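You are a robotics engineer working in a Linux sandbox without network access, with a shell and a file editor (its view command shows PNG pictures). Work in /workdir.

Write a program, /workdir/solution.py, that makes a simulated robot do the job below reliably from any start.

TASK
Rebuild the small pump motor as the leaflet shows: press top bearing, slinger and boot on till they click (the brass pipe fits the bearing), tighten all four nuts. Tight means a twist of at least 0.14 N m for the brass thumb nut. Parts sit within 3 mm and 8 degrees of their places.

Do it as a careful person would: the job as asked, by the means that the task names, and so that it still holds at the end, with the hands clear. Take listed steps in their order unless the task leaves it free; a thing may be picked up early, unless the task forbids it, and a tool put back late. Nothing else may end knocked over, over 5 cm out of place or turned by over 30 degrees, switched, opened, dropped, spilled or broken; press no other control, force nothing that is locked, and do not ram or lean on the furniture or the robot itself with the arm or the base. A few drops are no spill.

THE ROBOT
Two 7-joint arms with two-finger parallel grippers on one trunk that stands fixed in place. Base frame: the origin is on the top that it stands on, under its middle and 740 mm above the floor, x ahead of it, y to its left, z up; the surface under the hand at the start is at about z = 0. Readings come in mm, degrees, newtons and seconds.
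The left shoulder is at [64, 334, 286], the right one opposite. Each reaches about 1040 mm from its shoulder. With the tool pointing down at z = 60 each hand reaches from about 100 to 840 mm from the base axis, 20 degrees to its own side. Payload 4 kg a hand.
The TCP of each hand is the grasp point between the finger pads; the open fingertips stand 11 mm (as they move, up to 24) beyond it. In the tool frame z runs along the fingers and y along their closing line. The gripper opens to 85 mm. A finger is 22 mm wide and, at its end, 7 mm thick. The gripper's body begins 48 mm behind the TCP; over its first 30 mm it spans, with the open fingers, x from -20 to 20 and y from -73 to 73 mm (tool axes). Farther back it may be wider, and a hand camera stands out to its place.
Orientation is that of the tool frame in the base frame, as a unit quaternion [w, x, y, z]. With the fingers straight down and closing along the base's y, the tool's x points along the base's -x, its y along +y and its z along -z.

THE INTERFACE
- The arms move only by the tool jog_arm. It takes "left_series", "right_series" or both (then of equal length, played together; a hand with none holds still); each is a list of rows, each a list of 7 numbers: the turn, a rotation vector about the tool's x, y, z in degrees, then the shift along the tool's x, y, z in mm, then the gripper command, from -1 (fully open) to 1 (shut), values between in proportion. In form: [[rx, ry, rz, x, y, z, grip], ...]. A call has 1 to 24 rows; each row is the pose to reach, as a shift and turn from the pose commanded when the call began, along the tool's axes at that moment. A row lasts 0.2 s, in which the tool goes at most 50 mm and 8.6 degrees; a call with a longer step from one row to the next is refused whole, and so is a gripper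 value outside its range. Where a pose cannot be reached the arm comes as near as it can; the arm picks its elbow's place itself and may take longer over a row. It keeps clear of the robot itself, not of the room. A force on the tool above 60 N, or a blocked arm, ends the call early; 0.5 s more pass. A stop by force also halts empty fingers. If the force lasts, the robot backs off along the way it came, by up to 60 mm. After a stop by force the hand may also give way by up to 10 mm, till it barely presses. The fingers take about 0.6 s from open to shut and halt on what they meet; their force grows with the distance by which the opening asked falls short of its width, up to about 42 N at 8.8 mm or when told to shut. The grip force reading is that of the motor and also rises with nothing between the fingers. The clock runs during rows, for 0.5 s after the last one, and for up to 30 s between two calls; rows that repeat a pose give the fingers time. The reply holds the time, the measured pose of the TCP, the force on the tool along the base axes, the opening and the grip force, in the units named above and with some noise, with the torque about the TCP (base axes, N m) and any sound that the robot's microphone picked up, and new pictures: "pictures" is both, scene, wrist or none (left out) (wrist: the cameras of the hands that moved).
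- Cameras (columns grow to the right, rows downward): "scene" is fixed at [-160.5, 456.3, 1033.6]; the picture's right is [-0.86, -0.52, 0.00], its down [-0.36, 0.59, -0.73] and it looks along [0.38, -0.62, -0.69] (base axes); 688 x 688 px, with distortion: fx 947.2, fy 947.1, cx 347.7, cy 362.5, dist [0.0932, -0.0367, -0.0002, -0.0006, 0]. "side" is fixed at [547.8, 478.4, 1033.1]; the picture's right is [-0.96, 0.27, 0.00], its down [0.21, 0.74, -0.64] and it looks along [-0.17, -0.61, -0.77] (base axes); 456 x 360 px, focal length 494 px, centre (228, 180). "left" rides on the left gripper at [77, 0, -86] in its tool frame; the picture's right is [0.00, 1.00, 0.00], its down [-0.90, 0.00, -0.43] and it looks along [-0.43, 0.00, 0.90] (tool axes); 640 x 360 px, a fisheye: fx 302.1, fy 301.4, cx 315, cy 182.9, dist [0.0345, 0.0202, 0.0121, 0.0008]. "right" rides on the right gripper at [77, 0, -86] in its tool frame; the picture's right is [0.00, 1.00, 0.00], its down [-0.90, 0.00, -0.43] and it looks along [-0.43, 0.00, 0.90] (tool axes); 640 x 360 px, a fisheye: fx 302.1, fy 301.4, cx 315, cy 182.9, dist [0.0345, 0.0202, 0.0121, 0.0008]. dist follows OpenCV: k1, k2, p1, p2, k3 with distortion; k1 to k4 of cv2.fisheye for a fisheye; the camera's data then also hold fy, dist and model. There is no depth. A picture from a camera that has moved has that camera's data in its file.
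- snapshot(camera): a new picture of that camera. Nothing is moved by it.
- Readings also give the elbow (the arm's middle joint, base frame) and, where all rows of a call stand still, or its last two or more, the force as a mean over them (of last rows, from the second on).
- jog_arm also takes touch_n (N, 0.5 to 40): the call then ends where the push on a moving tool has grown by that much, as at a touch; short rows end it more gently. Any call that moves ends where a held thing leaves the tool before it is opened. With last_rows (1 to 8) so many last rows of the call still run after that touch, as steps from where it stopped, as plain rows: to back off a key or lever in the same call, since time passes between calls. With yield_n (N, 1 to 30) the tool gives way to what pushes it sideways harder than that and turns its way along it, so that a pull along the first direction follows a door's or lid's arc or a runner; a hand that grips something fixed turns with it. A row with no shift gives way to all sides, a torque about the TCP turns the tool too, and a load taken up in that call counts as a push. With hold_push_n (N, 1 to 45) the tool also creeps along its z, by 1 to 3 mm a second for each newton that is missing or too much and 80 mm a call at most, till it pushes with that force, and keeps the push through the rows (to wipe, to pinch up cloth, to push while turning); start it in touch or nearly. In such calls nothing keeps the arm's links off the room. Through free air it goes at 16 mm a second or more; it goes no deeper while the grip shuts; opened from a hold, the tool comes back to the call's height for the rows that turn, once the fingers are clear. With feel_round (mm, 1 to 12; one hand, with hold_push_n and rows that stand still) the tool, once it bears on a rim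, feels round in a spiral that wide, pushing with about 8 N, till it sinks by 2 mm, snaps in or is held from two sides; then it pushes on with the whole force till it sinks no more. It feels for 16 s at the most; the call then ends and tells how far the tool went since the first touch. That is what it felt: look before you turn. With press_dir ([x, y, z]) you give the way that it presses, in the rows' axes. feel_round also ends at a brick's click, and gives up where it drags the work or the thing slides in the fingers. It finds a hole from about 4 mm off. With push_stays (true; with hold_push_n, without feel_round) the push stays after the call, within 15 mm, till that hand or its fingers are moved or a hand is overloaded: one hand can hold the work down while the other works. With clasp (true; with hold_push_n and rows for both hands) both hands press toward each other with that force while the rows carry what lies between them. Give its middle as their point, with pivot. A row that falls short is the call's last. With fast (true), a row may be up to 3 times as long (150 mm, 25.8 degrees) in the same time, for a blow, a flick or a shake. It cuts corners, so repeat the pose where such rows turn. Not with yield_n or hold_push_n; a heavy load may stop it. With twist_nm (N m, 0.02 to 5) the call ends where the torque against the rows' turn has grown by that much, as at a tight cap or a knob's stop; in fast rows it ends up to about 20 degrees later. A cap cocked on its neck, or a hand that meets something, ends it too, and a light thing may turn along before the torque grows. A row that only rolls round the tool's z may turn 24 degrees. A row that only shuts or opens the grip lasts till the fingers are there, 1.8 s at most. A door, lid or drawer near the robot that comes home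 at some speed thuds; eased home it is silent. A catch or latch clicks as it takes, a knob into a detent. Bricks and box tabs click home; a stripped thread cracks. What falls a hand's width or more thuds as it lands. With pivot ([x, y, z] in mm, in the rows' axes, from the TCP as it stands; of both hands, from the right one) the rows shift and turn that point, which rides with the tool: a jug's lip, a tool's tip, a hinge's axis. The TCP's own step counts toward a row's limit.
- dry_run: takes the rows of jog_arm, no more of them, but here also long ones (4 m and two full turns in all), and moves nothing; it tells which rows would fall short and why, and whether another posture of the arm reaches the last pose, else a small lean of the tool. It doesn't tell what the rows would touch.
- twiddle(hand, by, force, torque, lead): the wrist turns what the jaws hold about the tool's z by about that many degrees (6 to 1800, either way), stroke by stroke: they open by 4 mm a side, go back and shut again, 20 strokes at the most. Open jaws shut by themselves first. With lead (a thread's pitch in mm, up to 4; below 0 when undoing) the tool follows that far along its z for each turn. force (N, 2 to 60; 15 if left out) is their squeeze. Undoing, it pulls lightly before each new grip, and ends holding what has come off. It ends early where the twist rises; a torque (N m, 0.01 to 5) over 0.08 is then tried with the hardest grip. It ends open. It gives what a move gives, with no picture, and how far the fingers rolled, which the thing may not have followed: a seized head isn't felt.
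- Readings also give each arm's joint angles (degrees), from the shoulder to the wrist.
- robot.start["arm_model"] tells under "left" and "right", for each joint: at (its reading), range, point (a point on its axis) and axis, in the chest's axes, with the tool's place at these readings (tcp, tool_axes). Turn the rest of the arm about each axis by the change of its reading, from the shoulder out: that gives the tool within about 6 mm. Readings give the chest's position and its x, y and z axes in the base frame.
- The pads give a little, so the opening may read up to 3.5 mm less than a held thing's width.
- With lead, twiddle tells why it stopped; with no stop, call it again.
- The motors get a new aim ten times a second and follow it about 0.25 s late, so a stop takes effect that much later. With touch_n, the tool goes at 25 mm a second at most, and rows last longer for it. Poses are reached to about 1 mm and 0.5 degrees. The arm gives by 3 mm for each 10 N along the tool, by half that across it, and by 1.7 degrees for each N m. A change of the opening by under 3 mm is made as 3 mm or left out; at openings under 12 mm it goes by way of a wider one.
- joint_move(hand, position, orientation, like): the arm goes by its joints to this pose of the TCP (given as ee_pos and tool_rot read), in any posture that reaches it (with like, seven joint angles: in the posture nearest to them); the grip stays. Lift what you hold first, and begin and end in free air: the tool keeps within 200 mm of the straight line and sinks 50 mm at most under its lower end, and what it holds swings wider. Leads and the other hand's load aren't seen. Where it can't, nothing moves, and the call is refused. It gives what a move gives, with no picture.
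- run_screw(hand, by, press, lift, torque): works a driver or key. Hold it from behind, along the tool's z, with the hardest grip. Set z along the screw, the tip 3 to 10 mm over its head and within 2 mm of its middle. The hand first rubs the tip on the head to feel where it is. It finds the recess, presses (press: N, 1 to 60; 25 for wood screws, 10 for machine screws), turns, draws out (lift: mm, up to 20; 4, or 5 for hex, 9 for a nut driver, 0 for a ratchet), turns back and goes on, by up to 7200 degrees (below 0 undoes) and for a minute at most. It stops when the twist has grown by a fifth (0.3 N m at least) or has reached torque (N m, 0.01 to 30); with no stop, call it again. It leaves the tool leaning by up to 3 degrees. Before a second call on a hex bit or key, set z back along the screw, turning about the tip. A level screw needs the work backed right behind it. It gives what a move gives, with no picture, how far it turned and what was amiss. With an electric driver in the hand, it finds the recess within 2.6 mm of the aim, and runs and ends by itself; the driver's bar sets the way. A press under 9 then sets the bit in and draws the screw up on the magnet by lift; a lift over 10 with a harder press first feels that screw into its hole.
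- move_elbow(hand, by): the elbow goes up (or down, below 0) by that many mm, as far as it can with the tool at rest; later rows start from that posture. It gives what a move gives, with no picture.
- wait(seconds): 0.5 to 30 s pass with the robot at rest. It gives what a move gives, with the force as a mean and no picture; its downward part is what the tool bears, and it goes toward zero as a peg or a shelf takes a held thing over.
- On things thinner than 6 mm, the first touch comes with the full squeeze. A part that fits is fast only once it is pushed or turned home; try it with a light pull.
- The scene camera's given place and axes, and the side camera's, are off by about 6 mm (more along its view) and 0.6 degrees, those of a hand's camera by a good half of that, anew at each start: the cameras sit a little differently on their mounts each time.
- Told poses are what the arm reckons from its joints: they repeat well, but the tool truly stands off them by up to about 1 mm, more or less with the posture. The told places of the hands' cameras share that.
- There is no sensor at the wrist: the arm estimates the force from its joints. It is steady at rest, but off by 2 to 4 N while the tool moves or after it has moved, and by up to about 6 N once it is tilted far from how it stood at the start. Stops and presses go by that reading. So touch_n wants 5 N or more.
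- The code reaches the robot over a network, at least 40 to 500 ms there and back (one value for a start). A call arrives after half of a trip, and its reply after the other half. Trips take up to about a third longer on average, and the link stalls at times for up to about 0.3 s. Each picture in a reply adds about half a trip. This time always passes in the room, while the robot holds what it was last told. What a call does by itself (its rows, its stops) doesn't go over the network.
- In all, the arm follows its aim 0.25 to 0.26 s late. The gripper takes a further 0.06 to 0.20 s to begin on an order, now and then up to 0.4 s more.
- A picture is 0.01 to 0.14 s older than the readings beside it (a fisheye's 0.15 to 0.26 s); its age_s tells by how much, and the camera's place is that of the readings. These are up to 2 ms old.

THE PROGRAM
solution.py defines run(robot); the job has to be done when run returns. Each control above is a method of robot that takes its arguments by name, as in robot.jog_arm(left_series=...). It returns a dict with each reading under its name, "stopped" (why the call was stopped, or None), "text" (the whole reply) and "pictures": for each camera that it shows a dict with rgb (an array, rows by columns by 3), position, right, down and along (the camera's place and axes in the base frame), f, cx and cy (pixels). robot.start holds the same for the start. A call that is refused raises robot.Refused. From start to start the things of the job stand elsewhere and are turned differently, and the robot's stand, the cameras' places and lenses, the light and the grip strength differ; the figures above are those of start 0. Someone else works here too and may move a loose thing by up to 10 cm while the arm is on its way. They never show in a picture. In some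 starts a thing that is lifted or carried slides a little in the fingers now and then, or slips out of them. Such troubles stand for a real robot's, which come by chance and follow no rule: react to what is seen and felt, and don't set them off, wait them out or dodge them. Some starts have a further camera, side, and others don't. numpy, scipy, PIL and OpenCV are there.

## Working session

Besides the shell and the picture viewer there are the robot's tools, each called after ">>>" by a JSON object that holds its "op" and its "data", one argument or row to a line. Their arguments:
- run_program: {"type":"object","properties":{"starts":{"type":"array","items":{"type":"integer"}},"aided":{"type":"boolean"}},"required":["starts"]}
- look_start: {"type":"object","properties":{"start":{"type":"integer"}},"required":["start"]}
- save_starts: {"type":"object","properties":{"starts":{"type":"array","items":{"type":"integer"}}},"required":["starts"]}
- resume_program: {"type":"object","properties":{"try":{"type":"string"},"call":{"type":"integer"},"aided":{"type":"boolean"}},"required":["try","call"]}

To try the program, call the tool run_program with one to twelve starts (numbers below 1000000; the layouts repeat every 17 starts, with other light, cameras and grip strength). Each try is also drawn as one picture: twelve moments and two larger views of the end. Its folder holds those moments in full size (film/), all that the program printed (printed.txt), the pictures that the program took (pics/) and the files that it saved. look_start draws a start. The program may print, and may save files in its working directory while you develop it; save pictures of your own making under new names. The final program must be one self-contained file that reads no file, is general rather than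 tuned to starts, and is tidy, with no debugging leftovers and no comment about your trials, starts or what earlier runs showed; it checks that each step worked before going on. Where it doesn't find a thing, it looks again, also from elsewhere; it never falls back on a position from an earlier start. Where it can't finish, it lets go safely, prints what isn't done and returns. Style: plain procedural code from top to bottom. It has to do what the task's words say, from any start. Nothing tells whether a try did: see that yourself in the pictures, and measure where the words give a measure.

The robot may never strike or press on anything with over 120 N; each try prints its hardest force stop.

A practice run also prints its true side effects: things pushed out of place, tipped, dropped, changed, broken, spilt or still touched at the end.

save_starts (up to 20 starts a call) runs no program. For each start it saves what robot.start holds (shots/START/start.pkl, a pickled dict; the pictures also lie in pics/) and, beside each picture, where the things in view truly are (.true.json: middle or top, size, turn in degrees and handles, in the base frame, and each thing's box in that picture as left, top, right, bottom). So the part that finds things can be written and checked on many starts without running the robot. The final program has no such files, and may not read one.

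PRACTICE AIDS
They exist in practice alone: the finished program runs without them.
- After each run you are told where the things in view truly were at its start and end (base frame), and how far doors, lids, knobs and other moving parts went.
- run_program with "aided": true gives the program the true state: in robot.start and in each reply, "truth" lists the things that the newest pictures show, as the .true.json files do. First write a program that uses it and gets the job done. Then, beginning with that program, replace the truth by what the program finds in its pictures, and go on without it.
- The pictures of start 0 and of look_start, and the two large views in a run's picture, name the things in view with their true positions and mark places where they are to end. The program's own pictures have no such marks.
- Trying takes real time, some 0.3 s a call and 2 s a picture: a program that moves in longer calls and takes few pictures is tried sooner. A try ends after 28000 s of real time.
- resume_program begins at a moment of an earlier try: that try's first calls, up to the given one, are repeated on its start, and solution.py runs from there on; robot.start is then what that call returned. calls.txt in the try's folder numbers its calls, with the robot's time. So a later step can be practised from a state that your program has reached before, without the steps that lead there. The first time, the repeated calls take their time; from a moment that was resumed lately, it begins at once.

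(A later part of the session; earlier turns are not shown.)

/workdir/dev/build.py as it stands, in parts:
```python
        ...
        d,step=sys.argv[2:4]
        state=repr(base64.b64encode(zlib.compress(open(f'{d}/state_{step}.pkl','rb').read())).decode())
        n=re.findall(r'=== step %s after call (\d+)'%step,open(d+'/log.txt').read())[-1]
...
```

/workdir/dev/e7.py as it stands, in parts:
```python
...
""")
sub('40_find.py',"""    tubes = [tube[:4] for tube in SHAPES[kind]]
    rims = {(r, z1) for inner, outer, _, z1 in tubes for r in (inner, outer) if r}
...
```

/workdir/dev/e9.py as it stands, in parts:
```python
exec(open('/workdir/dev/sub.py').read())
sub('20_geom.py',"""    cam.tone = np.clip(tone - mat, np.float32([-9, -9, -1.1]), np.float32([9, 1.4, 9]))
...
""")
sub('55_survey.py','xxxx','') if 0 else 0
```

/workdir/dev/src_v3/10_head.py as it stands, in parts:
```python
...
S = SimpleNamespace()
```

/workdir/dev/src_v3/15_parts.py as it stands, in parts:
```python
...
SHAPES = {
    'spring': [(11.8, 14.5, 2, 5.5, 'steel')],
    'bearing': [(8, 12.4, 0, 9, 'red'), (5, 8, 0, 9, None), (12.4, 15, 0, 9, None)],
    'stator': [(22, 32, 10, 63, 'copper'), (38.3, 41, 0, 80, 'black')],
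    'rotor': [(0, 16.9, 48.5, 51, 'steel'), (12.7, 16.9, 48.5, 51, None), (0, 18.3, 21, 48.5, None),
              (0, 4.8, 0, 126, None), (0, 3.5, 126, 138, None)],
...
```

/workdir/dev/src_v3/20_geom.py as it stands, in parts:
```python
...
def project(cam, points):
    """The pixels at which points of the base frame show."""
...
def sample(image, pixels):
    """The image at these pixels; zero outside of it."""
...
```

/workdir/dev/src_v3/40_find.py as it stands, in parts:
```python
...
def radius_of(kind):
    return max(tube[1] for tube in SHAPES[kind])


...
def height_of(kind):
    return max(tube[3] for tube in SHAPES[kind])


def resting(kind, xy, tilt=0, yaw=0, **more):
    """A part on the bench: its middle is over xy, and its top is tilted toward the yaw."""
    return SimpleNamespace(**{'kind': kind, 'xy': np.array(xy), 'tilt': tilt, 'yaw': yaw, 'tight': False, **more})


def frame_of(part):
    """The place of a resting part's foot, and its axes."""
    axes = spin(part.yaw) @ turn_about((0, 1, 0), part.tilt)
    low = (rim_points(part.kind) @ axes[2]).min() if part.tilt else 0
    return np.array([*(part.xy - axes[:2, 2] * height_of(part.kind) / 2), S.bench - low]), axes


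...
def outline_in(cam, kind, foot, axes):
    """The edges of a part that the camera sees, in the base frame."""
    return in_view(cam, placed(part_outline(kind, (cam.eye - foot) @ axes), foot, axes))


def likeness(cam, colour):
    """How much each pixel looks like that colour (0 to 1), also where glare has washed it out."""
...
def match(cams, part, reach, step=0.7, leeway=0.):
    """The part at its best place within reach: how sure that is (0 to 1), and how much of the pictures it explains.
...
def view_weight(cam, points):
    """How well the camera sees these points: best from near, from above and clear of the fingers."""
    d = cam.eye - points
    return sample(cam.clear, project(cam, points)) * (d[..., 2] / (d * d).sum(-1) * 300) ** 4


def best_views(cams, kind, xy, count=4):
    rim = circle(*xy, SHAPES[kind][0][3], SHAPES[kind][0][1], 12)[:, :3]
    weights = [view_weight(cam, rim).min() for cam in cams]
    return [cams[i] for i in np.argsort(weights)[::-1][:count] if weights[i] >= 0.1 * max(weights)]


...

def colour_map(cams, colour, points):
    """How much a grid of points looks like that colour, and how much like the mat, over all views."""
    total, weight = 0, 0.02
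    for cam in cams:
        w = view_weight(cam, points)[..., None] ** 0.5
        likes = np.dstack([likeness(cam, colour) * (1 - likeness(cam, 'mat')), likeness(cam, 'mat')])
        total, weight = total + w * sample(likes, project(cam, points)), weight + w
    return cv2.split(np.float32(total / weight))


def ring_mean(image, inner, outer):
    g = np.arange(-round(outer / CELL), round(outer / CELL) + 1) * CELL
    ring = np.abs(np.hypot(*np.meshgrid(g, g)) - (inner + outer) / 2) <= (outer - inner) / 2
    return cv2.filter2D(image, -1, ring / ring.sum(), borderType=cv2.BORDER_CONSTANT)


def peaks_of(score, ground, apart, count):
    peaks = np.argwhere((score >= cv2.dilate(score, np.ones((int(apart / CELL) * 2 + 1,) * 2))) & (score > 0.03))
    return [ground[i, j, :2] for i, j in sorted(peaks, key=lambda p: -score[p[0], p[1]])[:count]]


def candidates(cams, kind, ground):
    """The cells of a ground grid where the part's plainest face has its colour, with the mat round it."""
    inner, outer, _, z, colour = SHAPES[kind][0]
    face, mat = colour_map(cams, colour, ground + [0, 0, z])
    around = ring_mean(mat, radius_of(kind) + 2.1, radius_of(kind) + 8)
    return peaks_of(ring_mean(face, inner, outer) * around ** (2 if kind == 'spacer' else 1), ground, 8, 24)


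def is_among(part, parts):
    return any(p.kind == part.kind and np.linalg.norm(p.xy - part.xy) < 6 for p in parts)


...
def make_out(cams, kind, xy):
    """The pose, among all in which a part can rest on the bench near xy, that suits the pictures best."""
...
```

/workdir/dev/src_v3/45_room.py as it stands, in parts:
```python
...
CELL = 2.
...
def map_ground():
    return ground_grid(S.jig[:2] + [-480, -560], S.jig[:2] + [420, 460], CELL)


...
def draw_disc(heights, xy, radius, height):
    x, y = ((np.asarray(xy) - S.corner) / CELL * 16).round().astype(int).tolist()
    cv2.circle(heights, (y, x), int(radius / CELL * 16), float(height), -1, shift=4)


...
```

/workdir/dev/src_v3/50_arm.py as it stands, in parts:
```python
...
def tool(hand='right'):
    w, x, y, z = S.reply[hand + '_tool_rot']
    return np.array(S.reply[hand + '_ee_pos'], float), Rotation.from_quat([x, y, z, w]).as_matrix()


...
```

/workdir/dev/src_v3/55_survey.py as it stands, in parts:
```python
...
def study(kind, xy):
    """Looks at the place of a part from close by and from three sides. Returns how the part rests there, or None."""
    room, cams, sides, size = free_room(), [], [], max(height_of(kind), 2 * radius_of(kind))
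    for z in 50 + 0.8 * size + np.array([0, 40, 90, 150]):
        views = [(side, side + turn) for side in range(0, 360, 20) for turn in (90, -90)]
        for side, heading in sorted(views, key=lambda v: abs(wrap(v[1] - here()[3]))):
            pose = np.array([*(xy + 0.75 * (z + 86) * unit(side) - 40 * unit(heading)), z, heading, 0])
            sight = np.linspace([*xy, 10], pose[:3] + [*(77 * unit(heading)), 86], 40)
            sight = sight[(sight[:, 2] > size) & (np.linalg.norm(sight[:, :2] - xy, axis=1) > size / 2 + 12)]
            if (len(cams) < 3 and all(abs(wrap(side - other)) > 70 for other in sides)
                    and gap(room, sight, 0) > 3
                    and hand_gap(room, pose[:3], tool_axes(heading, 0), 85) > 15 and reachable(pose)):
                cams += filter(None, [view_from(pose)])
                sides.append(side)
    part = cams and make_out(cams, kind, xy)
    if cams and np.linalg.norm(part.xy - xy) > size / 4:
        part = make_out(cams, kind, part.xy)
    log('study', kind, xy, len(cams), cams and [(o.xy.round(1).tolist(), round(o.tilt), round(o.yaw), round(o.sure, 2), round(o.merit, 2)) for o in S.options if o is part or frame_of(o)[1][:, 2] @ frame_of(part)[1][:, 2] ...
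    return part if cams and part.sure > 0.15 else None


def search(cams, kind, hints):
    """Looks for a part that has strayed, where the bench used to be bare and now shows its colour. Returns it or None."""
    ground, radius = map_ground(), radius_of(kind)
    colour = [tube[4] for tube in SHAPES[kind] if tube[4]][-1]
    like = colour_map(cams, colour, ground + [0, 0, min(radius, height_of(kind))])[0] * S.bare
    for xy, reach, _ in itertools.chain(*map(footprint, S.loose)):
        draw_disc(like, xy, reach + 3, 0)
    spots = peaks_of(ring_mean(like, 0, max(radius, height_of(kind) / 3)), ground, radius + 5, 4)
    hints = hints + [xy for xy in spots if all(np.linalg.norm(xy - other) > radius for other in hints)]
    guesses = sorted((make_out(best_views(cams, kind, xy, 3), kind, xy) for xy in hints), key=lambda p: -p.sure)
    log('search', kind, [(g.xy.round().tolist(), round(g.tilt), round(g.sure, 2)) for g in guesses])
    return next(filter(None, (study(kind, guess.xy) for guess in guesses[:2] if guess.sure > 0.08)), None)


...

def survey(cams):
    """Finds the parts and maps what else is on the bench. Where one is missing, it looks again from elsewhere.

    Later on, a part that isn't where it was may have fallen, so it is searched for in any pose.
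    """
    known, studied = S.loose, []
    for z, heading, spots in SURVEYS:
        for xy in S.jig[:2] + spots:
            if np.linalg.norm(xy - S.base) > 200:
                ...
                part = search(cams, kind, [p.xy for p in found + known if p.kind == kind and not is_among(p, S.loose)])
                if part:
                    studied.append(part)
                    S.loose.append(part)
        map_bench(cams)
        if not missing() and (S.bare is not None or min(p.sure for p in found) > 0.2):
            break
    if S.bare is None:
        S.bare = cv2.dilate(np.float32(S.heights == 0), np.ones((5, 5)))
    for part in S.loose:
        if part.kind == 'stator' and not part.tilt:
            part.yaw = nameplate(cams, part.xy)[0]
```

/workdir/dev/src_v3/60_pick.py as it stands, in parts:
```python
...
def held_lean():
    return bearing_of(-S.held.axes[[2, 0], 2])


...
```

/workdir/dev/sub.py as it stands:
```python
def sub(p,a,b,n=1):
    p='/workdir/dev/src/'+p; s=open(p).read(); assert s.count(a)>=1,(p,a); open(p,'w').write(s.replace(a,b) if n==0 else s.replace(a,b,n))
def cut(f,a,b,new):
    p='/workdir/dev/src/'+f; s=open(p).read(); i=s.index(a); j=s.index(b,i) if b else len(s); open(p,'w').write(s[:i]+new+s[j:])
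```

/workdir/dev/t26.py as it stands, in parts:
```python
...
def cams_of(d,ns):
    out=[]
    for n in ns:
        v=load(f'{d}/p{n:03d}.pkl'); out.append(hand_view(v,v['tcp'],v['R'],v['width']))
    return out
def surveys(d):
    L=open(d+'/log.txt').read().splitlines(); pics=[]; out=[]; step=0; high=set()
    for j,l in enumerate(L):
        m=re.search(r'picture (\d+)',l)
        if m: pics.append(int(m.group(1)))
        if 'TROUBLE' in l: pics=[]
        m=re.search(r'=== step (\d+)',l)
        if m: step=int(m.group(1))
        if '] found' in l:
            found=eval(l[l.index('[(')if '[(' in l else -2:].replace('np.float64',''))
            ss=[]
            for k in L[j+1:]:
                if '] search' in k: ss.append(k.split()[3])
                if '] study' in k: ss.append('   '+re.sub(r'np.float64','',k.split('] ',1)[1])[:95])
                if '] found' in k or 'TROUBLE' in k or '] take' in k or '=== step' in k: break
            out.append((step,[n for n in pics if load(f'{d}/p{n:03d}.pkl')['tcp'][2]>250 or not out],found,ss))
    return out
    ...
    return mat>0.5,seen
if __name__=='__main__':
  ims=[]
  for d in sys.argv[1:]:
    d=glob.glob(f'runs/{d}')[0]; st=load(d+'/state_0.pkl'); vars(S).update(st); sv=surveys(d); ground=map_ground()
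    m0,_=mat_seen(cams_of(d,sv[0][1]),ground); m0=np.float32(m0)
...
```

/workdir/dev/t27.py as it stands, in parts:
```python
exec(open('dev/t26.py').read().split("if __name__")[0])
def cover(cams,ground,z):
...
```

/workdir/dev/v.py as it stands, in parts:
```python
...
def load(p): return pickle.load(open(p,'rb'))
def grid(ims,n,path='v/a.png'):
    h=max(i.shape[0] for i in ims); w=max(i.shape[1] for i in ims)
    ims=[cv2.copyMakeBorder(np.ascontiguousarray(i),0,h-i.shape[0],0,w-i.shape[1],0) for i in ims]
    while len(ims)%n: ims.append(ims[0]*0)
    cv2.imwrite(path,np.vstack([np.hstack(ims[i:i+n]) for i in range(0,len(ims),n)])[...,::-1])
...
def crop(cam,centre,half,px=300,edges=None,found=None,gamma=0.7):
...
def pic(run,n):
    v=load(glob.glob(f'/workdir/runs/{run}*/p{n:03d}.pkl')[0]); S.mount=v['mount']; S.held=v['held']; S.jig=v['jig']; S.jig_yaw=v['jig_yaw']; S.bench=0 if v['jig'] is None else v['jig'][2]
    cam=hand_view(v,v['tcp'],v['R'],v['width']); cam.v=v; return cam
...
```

View /workdir/v/a.png

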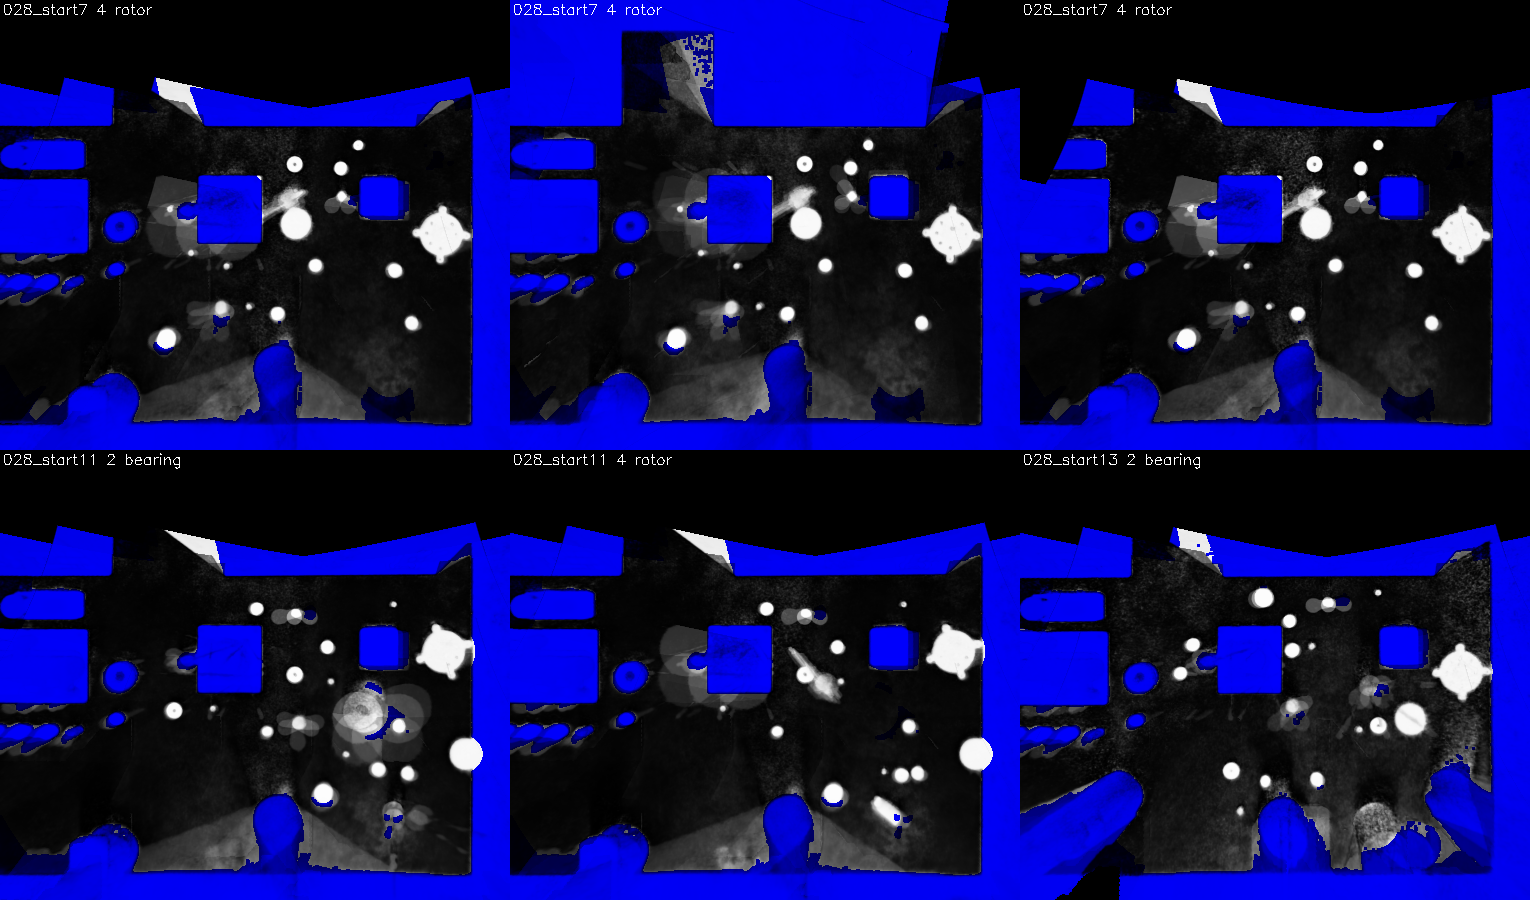

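```bash
cd /workdir && cat > /tmp/ed1.py <<'E'
exec(open('dev/sub.py').read())
cut('40_find.py','def colour_map','def ring_mean','''def colour_map(cams, colour, points):
    """How much a grid of points looks like that colour, like the mat and unlike the mat, over all views."""
    total, weight = 0, 0.02
    for cam in cams:
        w, mat = view_weight(cam, points)[..., None] ** 0.5, likeness(cam, 'mat')
        likes = np.dstack([likeness(cam, colour) * (1 - mat), mat, 1 - mat])
        total, weight = total + w * sample(likes, project(cam, points)), weight + w
    return cv2.split(np.float32(total / weight))


''')
sub('40_find.py','face, mat = colour_map','face, mat, _ = colour_map')
cut('55_survey.py','def search','def survey','''def bare_ground(cams):
    """The cells of the map that show the mat or hold a loose part."""
    bare = np.float32(colour_map(cams, 'mat', map_ground() + [0, 0, 6])[1] > 0.5)
    for xy, radius, height in itertools.chain(*map(footprint, S.loose)):
        draw_disc(bare, xy, radius + 5 + height / 3, 1)
    return cv2.erode(bare * (S.heights == 0), np.ones((3, 3)))


def search(cams, kind, hints):
    """Looks for a part that has strayed, where the bench used to be bare and is now covered. Returns it or None."""
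    ground, radius = map_ground(), radius_of(kind)
    colour = [tube[4] for tube in SHAPES[kind] if tube[4]][-1]
    like, _, covered = colour_map(cams, colour, ground + [0, 0, min(radius, height_of(kind), 12)])
    new = S.bare * covered ** 3 * (0.4 + like)
    for xy, reach, _ in itertools.chain(*map(footprint, S.loose)):
        draw_disc(new, xy, reach + 4, 0)
    spots = peaks_of(ring_mean(new, 0, max(radius, height_of(kind) / 4)), ground, radius + 5, 4)
    hints = hints + [xy for xy in spots if all(np.linalg.norm(xy - other) > radius for other in hints)]
    guesses = sorted((make_out(best_views(cams, kind, xy, 3), kind, xy) for xy in hints), key=lambda p: -p.sure)
    log('search', kind, [(g.xy.round().tolist(), round(g.tilt), round(g.sure, 2)) for g in guesses])
    S.dbg = ring_mean(new, 0, max(radius, height_of(kind) / 4)), spots  #DBG
    return next(filter(None, (study(kind, guess.xy) for guess in guesses[:3] if guess.sure > 0.07)), None)


def is_unmoved(cams, part):
    """Whether a part seems to be where it was. A low one is left till it is needed, and then looked at from close by."""
    return not is_among(part, S.let_down) and (
        height_of(part.kind) < 15 or match(best_views(cams, part.kind, part.xy), part, 4).sure > 0.18)


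''')
sub('55_survey.py',"S.bare = cv2.dilate(np.float32(S.heights == 0), np.ones((5, 5)))","S.bare = bare_ground(cams)")
sub('55_survey.py',"return part if cams and part.sure > 0.15 else None","return part if cams and part.sure > (0.13 if len(cams) > 1 else 0.2) else None")
E
python3 /tmp/ed1.py; cat > dev/t28.py <<'E'
exec(open('dev/t26.py').read().split("if __name__")[0])
from multiprocessing import Pool
def study(kind,xy): return None
OUT=[]
def log(*a):
    if a[0]=='search': OUT.append(re.sub('np.float64','',str(a[2])))
def one(d):
    st=load(d+'/state_0.pkl'); vars(S).update(st); sv=surveys(d); res=[]
    if not any(s[3] for s in sv[1:]): return res
    S.bare=bare_ground(cams_of(d,sv[0][1])); last=None; count=0
    for step,ns,found,ss in sv[1:]:
        if not ss or not ns or (step,ss[0])==last or not os.path.exists(f'{d}/state_{step}.pkl'): continue
        last=step,ss[0]; cams=cams_of(d,ns); known=load(f'{d}/state_{step}.pkl')['loose']
        kinds=[s for s in ss if s[0]!=' ']
        for kind in dict.fromkeys(kinds):
            S.loose=[resting(k,xy) for k,xy,s in found if s>0.25 and k not in kinds]+[p for p in known if p.kind not in kinds]+[p for p in known if p.kind in kinds and any(k==p.kind and np.linalg.norm(p.xy-xy)<4 and s>.2 for k,xy,s in found)]
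            OUT.clear(); search(cams,kind,[]); sc,spots=S.dbg
            vals=[round(float(sc[tuple(((xy-S.corner)/CELL).round().astype(int))]),2) for xy in spots]
            res.append('%s %d %s %s %s\n      was %s'%(d[5:],step,kind,vals,OUT[0],[s.strip()[6:70] for s in ss if s.startswith('   study '+kind)][:2]))
    print('\n'.join(res),flush=True)
if __name__=='__main__': Pool(2).map(one,sorted(sum([glob.glob('runs/'+a) for a in sys.argv[1:]],[])),1)
E
export OMP_NUM_THREADS=1; timeout 560 python3 dev/t28.py '028_start*' 2>&1 | cut -c1-260
```

```text
028_start11 2 bearing [0.93, 0.9, 0.42, 0.07] [([278.0, -122.0], 0, (0.48)), ([350.0, -364.0], 0, (0.44)), ([64.0, -560.0], 90, (0.04)), ([602.0, -175.0], 90, (0.03))]
      was ['bearing [ 277.7 -122.5] 3 [([276.8, -122.5], 0, 0, (0.54), (6.61']
028_start11 4 rotor [0.43, 0.36, 0.21, 0.06] [([356.0, -379.0], 90, (0.15)), ([76.0, -528.0], 63, (0.14)), ([-41.0, -246.0], 90, (0.05)), ([596.0, -232.0], 0, (0.0))]
      was ['rotor [ 623.2 -199.1] 2 [([623.2, -219.9], 90, 152, (0.06), (0.7', 'rotor [ -49.8 -370.7] 3 [([8.8, -338.4], 90, 146, (0.07), (1.04)']
028_start11 4 spacer [0.58, 0.53, 0.5, 0.47] [([86.0, -547.0], 64, (0.17)), ([102.0, -523.0], 60, (0.15)), ([339.0, -385.0], 90, (0.06)), ([153.0, -566.0], 90, (0.04))]
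      was ['spacer [ 158.1 -522.8] 0 []', 'spacer [ 593.3 -722.2] 0 []']
028_start11 4 slinger [0.82, 0.43, 0.32, 0.31] [([148.0, -557.0], 0, (0.25)), ([75.0, -518.0], 120, (0.04)), ([320.0, -391.0], 136, (0.02)), ([610.0, -206.0], 90, (0.01))]
      was ['slinger [ 148.3 -557.2] 0 []', 'slinger [417.1  54.6] 0 []']
028_start11 4 capacitor [0.95, 0.73, 0.56, 0.3] [([619.0, -171.0], 151, (0.18)), ([157.0, -572.0], 41, (0.16)), ([79.0, -528.0], 90, (0.13)), ([315.0, -382.0], 60, (0.1))]
      was ['capacitor [ 619.7 -171. ] 0 []', 'capacitor [  78.5 -528.1] 0 []']
028_start16 2 bearing [0.95, 0.33, 0.3, 0.04] [([483.0, -203.0], 0, (0.67)), ([22.0, -600.0], 90, (0.05)), ([602.0, -115.0], 90, (0.03)), ([169.0, -234.0], 90, (0.02))]
      was ['bearing [ 483.2 -203.3] 3 [([483.7, -203.3], 0, 0, (0.54), (6.57']
028_start16 8 pipe [0.87, 0.44, 0.05, 0.04] [([300.0, -342.0], 90, (0.3)), ([177.0, -236.0], 30, (0.12)), ([356.0, -699.0], 90, (0.04)), ([602.0, -158.0], 0, (0.0))]
      was ['pipe [ 298.9 -342.2] 3 [([298.9, -342.7], 90, 139, (0.26), (3.1)']
028_start16 17 nut [0.98, 0.5, 0.07, 0.07] [([449.0, -417.0], 90, (0.28)), ([606.0, -134.0], 90, (0.07)), ([174.0, -239.0], 90, (0.06)), ([375.0, -709.0], 113, (0.02))]
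      was ['nut [ 448.7 -416.6] 3 [([446.6, -413.5], 90, 303, (0.3), (2.85))']
028_start16 18 nut [0.5, 0.14, 0.07, 0.07] [([361.0, -306.0], 67, (0.07)), ([606.0, -134.0], 90, (0.07)), ([174.0, -238.0], 90, (0.06)), ([376.0, -709.0], 113, (0.02))]
      was ['nut [472.1  62.7] 1 [([473.4, 63.4], 51, 90, (0.22), (1.25)), ([']
028_start16 21 slinger [0.78, 0.28, 0.07, 0.05] [([132.0, -59.0], 90, (0.27)), ([361.0, -706.0], 113, (0.03)), ([604.0, -138.0], 106, (0.02)), ([367.0, -292.0], 90, (0.01))]
      was ['slinger [132.  -59.3] 2 [([130.6, -59.3], 109, -6, (0.33), (2.4)']
028_start13 2 bearing [0.88, 0.48, 0.35, 0.22] [([198.0, -189.0], 0, (0.24)), ([553.0, 176.0], 90, (0.03)), ([-29.0, -216.0], 47, (0.02)), ([195.0, -242.0], 90, (0.02))]
      was ['bearing [ 197.8 -188.4] 3 [([197.3, -188.4], 0, 0, (0.38), (4.64']
028_start13 2 fan [0.97, 0.44, 0.1] [([211.0, -252.0], 0, (0.29)), ([-55.0, -238.0], 59, (0.02)), ([561.0, 154.0], 0, (0.0))]
      was ['fan [ 210.9 -251.7] 2 [([209.9, -251.7], 0, 0, (0.26), (2.46)), ']
028_start13 3 stator [0.15, 0.11, 0.04, 0.04] [([-13.0, -190.0], 0, (0.38)), ([273.0, -438.0], 90, (0.05)), ([274.0, -438.0], 90, (0.05)), ([552.0, 129.0], 0, (0.0))]
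      was ['stator [ -14.4 -192.4] 1 [([-14.9, -191.4], 0, 0, (0.26), (2.48)']
028_start13 4 rotor [0.36, 0.08, 0.03] [([302.0, -62.0], 0, (0.35)), ([302.0, -357.0], 57, (0.07)), ([553.0, 123.0], 0, (0.0))]
      was ['rotor [301.6 -61.9] 3 [([301.1, -62.9], 0, 0, (0.29), (4.02)), (']
028_start13 6 sleeve [0.98, 0.61, 0.38, 0.08] [([241.0, 133.0], 0, (0.41)), ([535.0, 136.0], 90, (0.05)), ([330.0, -418.0], 49, (0.02)), ([562.0, 200.0], 0, (0.0))]
      was ['sleeve [240.5 133. ] 3 [([241.6, 133.0], 0, 0, (0.51), (4.09)), ']
028_start13 8 pipe [0.88, 0.44, 0.05, 0.04] [([405.0, 31.0], 71, (0.2)), ([331.0, -399.0], 90, (0.02)), ([15.0, -68.0], 90, (0.01)), ([555.0, 138.0], 0, (0.0))]
      was ['pipe [405.   30.5] 3 [([402.5, 31.1], 73, 208, (0.16), (1.48)), ']
028_start13 10 pipe [0.45, 0.44, 0.05, 0.04] [([238.0, -83.0], 0, (0.41)), ([336.0, -398.0], 90, (0.02)), ([17.0, -66.0], 90, (0.01)), ([555.0, 138.0], 0, (0.0))]
      was ['pipe [238.2 -82.7] 3 [([237.1, -82.7], 0, 0, (0.49), (5.14)), ([']
028_start13 11 bell [0.93, 0.28] [([287.0, -61.0], 180, (0.15)), ([552.0, 141.0], 0, (0.0))]
      was ['bell [287.5 -60.9] 3 [([287.0, -63.2], 180, 0, (0.14), (1.65)), ', 'bell [ -35.3 -395.7] 0 []']
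028_start13 11 slinger [1.03, 0.43, 0.42, 0.41] [([356.0, -17.0], 0, (0.34)), ([193.0, -11.0], 115, (0.02)), ([246.0, -78.0], 124, (0.02)), ([324.0, -62.0], 90, (0.01))]
      was ['slinger [356.5 -17.1] 3 [([356.9, -15.8], 0, 0, (0.33), (3.26)),']
028_start13 11 capacitor [1.02, 1.0, 0.95, 0.92] [([208.0, -2.0], 90, (0.23)), ([316.0, -32.0], 60, (0.08)), ([239.0, -82.0], 67, (0.06)), ([307.0, -88.0], 60, (0.06))]
      was ['capacitor [218.1  -1.7] 3 [([208.1, -1.7], 90, 184, (0.21), (2.3']
028_start7 4 rotor [0.68, 0.37, 0.03] [([352.0, -690.0], 90, (0.1)), ([358.0, -313.0], 90, (0.07)), ([603.0, -183.0], 0, (0.0))]
      was ['rotor [  -5.7 -324.2] 2 [([-56.3, -269.7], 90, 298, (0.04), (0.4']
028_start7 4 fan [0.97, 0.41] [([351.0, -367.0], 0, (0.31)), ([610.0, -151.0], 0, (0.0))]
      was ['fan [ 350.8 -366.9] 3 [([351.3, -365.9], 0, 0, (0.22), (2.44)), ']
```

```bash
cd /workdir && cat > dev/t29.py <<'E'
exec(open('dev/t26.py').read().split("if __name__")[0])
ims=[]
for d,ns,kind,xy,tilt,yaw in (('028_start11',range(60,67),'rotor',(356,-378),90,131),('028_start7',range(36,50),'rotor',(385,-324),86,25),('028_start11',range(60,67),'capacitor',(82,-526),90,141),('028_start13',None,'bell',(288,-65),180,0)):
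    d='runs/'+d; vars(S).update(load(d+'/state_0.pkl'))
    if ns is None:
        L=open(d+'/log.txt').read().splitlines(); j=[i for i,l in enumerate(L) if 'study bell' in l][0]; ns=[int(re.search(r'picture (\d+)',l).group(1)) for l in L[:j] if 'picture' in l][-3:]
    cams=best_views(cams_of(d,ns),kind,np.array(xy,float),3); p=make_out(cams,kind,np.array(xy,float))
    print(kind,[(o.xy.round().tolist(),round(o.tilt),round(o.yaw),round(o.sure,2),round(o.edges,2)) for o in S.options[:4]])
    for c in (cams*3)[:3]: ims.append(crop(c,[*xy,15],85,330,outline_in(c,kind,*frame_of(p))[::2]))
grid(ims,3)
E
export OMP_NUM_THREADS=1; python3 dev/t29.py | sed 's/np.float64//g'
```

```text
rotor [([356.0, -380.0], 90, 41, (0.15), (0.38)), ([356.0, -380.0], 90, 41, (0.15), (0.38)), ([356.0, -379.0], 90, 41, (0.15), (0.38)), ([326.0, -395.0], 32, 126, (0.1), (0.15))]
rotor [([383.0, -326.0], 90, 123, (0.32), (0.44)), ([383.0, -326.0], 90, 123, (0.32), (0.44)), ([382.0, -324.0], 90, 124, (0.28), (0.45)), ([360.0, -312.0], 58, 214, (0.21), (0.3))]
capacitor [([78.0, -528.0], 90, 56, (0.13), (0.36)), ([78.0, -528.0], 90, 56, (0.13), (0.36)), ([78.0, -528.0], 90, 56, (0.13), (0.36)), ([80.0, -531.0], 107, 56, (0.16), (0.4))]
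bell [([287.0, -64.0], 180, 0, (0.14), (0.24)), ([277.0, -64.0], 155, 177, (0.13), (0.26)), ([287.0, -66.0], 23, 12, (0.12), (0.19)), ([277.0, -52.0], 0, 0, (0.09), (0.19))]
```

View /workdir/v/a.png

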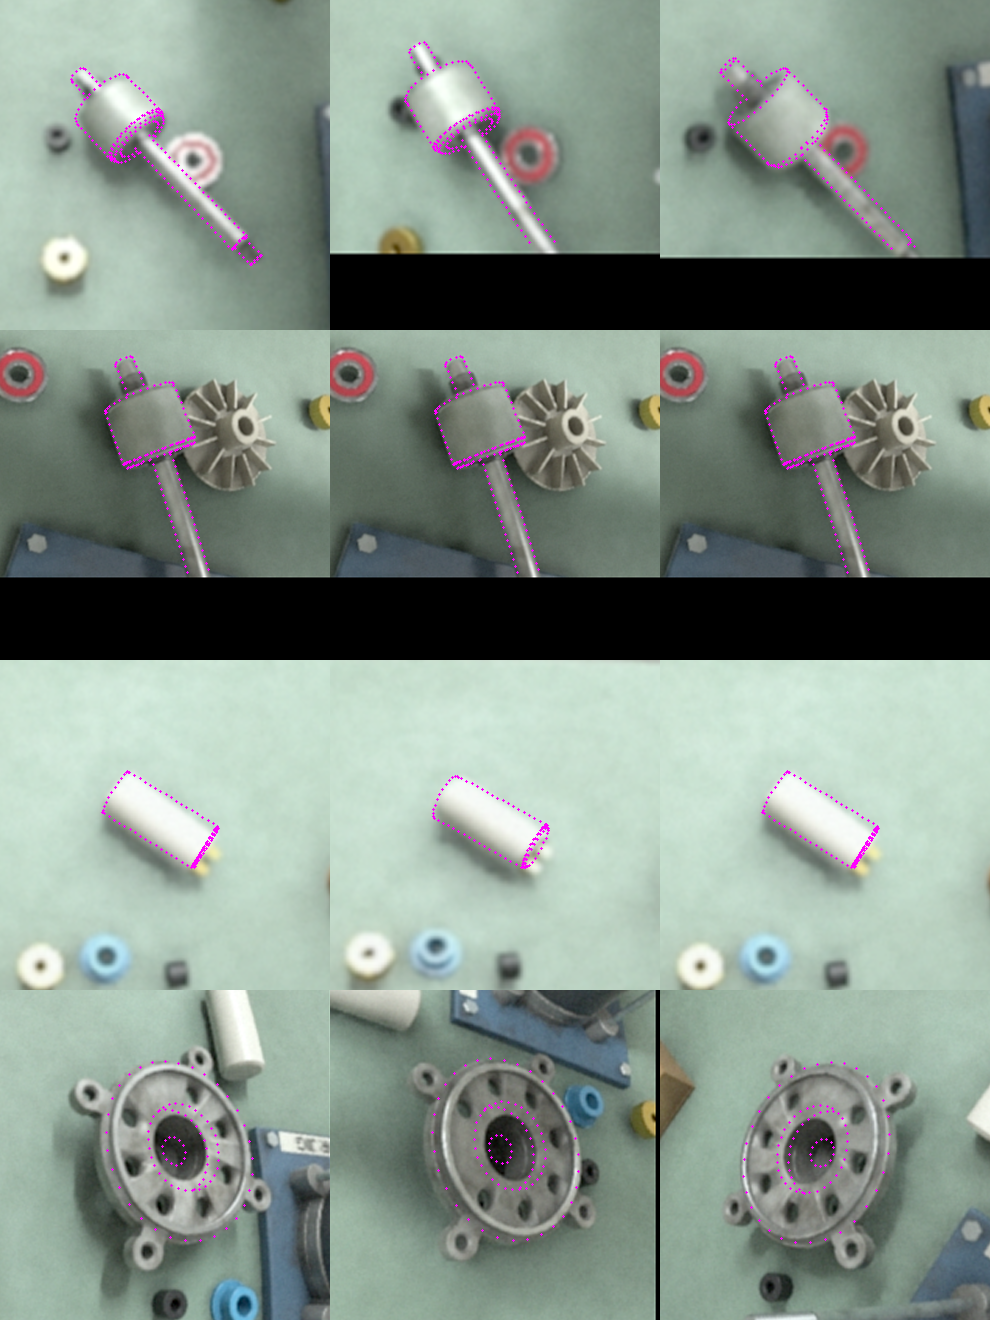

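```bash
cd /workdir && cat > dev/t30.py <<'E'
exec(open('dev/v.py').read())
def versus_truth(): pass
ims=[]
for n in (131,132,133,134,135,136,137,138):
    cam=pic('028_start13',n); h=S.held; print(n,cam.v['tag'],cam.tcp,h and (h.kind,h.foot,held_lean()))
    e=None if not h else outline_in(cam,h.kind,cam.tcp+cam.tool@h.foot,cam.tool@h.axes)
    ims.append(crop(cam,cam.tcp+cam.tool@[0,0,25],50,380,e))
grid(ims,4)
E
python3 dev/t30.py;  awk '/^\[47[1-9] |^\[48[0-9] /' runs/028_start13/log.txt | grep -E "gauge|foot|touch |picture" | cut -c1-120; grep -h "gauge" runs/02[4-8]*/log.txt | sed -E 's/.*gauge (\w+) \S+ \[([^,]*), ([^,]*), ([^,]*), ([^]]*)\] (.*)/\1 \2 \4 \5 \6/' | awk '($3>1.5||$3<-1.5||$2>2||$2<-2)' | sort | head -60
```

```text
131 8 [271.8 -62.7 101. ] None
132 8 [ 411.2 -122.5  120.2] None
133 8 [ 411.4 -123.4   71.7] None
134 8 [331.6  68.7 252. ] ('pipe', array([-0.16, -0.06, 71.65]), -0.04510348082749157)
135 10 [330.1  68.5 197.4] None
136 10 [442.7 -88.4 100.7] ('pipe', array([ 0.08,  0.17, 70.64]), -0.6163255101530628)
137 10 [ 314.4 -121.6  100.5] ('pipe', array([ 0.08,  0.17, 70.64]), -0.6163255101530628)
138 10 [237.1 -92.5 104.6] ('pipe', array([ 1.15, -0.09, 74.26]), -1.7560567420351134)
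[471 1072/1698]     picture 131 8
[473 1080/1712]     picture 132 8
[476 1085/1719]     picture 133 8
[476 1085/1719] gauge pipe 0.66 [-0.23, -0.06, -0.05, -0.05] 0.71
[481 1091/1733]     picture 134 8
[481 1091/1733] gauge pipe 0.67 [0.74, 0.23, -1.0, -0.57] 0.71
[484 1096/1745] foot [-0.2, 0.3, 127.4] seat 125.7
[489 1102/1759] touch 189.89 expected 190
bearing -0.63 3.45 0.0 0.51
bearing -0.86 1.78 -0.0 0.74
bearing -1.21 2.08 -0.0 0.63
bearing -1.45 2.23 0.0 0.59
bearing -2.09 1.06 -0.0 0.6
bearing -2.1 1.34 0.0 0.77
bearing -2.95 1.68 -0.0 0.68
bell 0.15 3.84 0.0 0.31
bell 0.34 -1.58 0.0 0.49
boot 0.32 1.51 -0.0 0.76
capacitor 0.63 -1.82 0.0 0.68
fan -0.11 -1.6 0.0 0.71
fan -2.04 1.53 -0.0 0.73
fan 0.3 -1.51 0.0 0.66
fan 1.11 -1.66 0.0 0.62
nut 2.51 1.96 -0.0 0.74
pipe -1.1 4.18 -3.29 0.39
pipe 0.22 -1.51 -0.07 0.79
pipe 1.83 1.92 0.25 0.7
pipe 2.06 3.64 -1.14 0.49
pipe 2.57 3.35 -0.34 0.27
spring -0.81 -1.84 -0.0 0.48
spring -1.08 -1.87 -0.0 0.58
spring 0.49 2.05 0.0 0.3
spring 1.1 -1.65 -0.0 0.68
spring 2.08 0.05 0.0 0.48
spring 3.33 0.06 0.0 0.48
stator -2.51 1.91 -0.94 0.33
stator 0.31 5.79 -0.1 0.56
stator 1.59 1.76 -1.66 0.23
stator 1.93 4.22 -0.21 0.48
stator 2.39 3.22 -0.1 0.31
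stator 2.58 -0.2 -1.7 0.34
```

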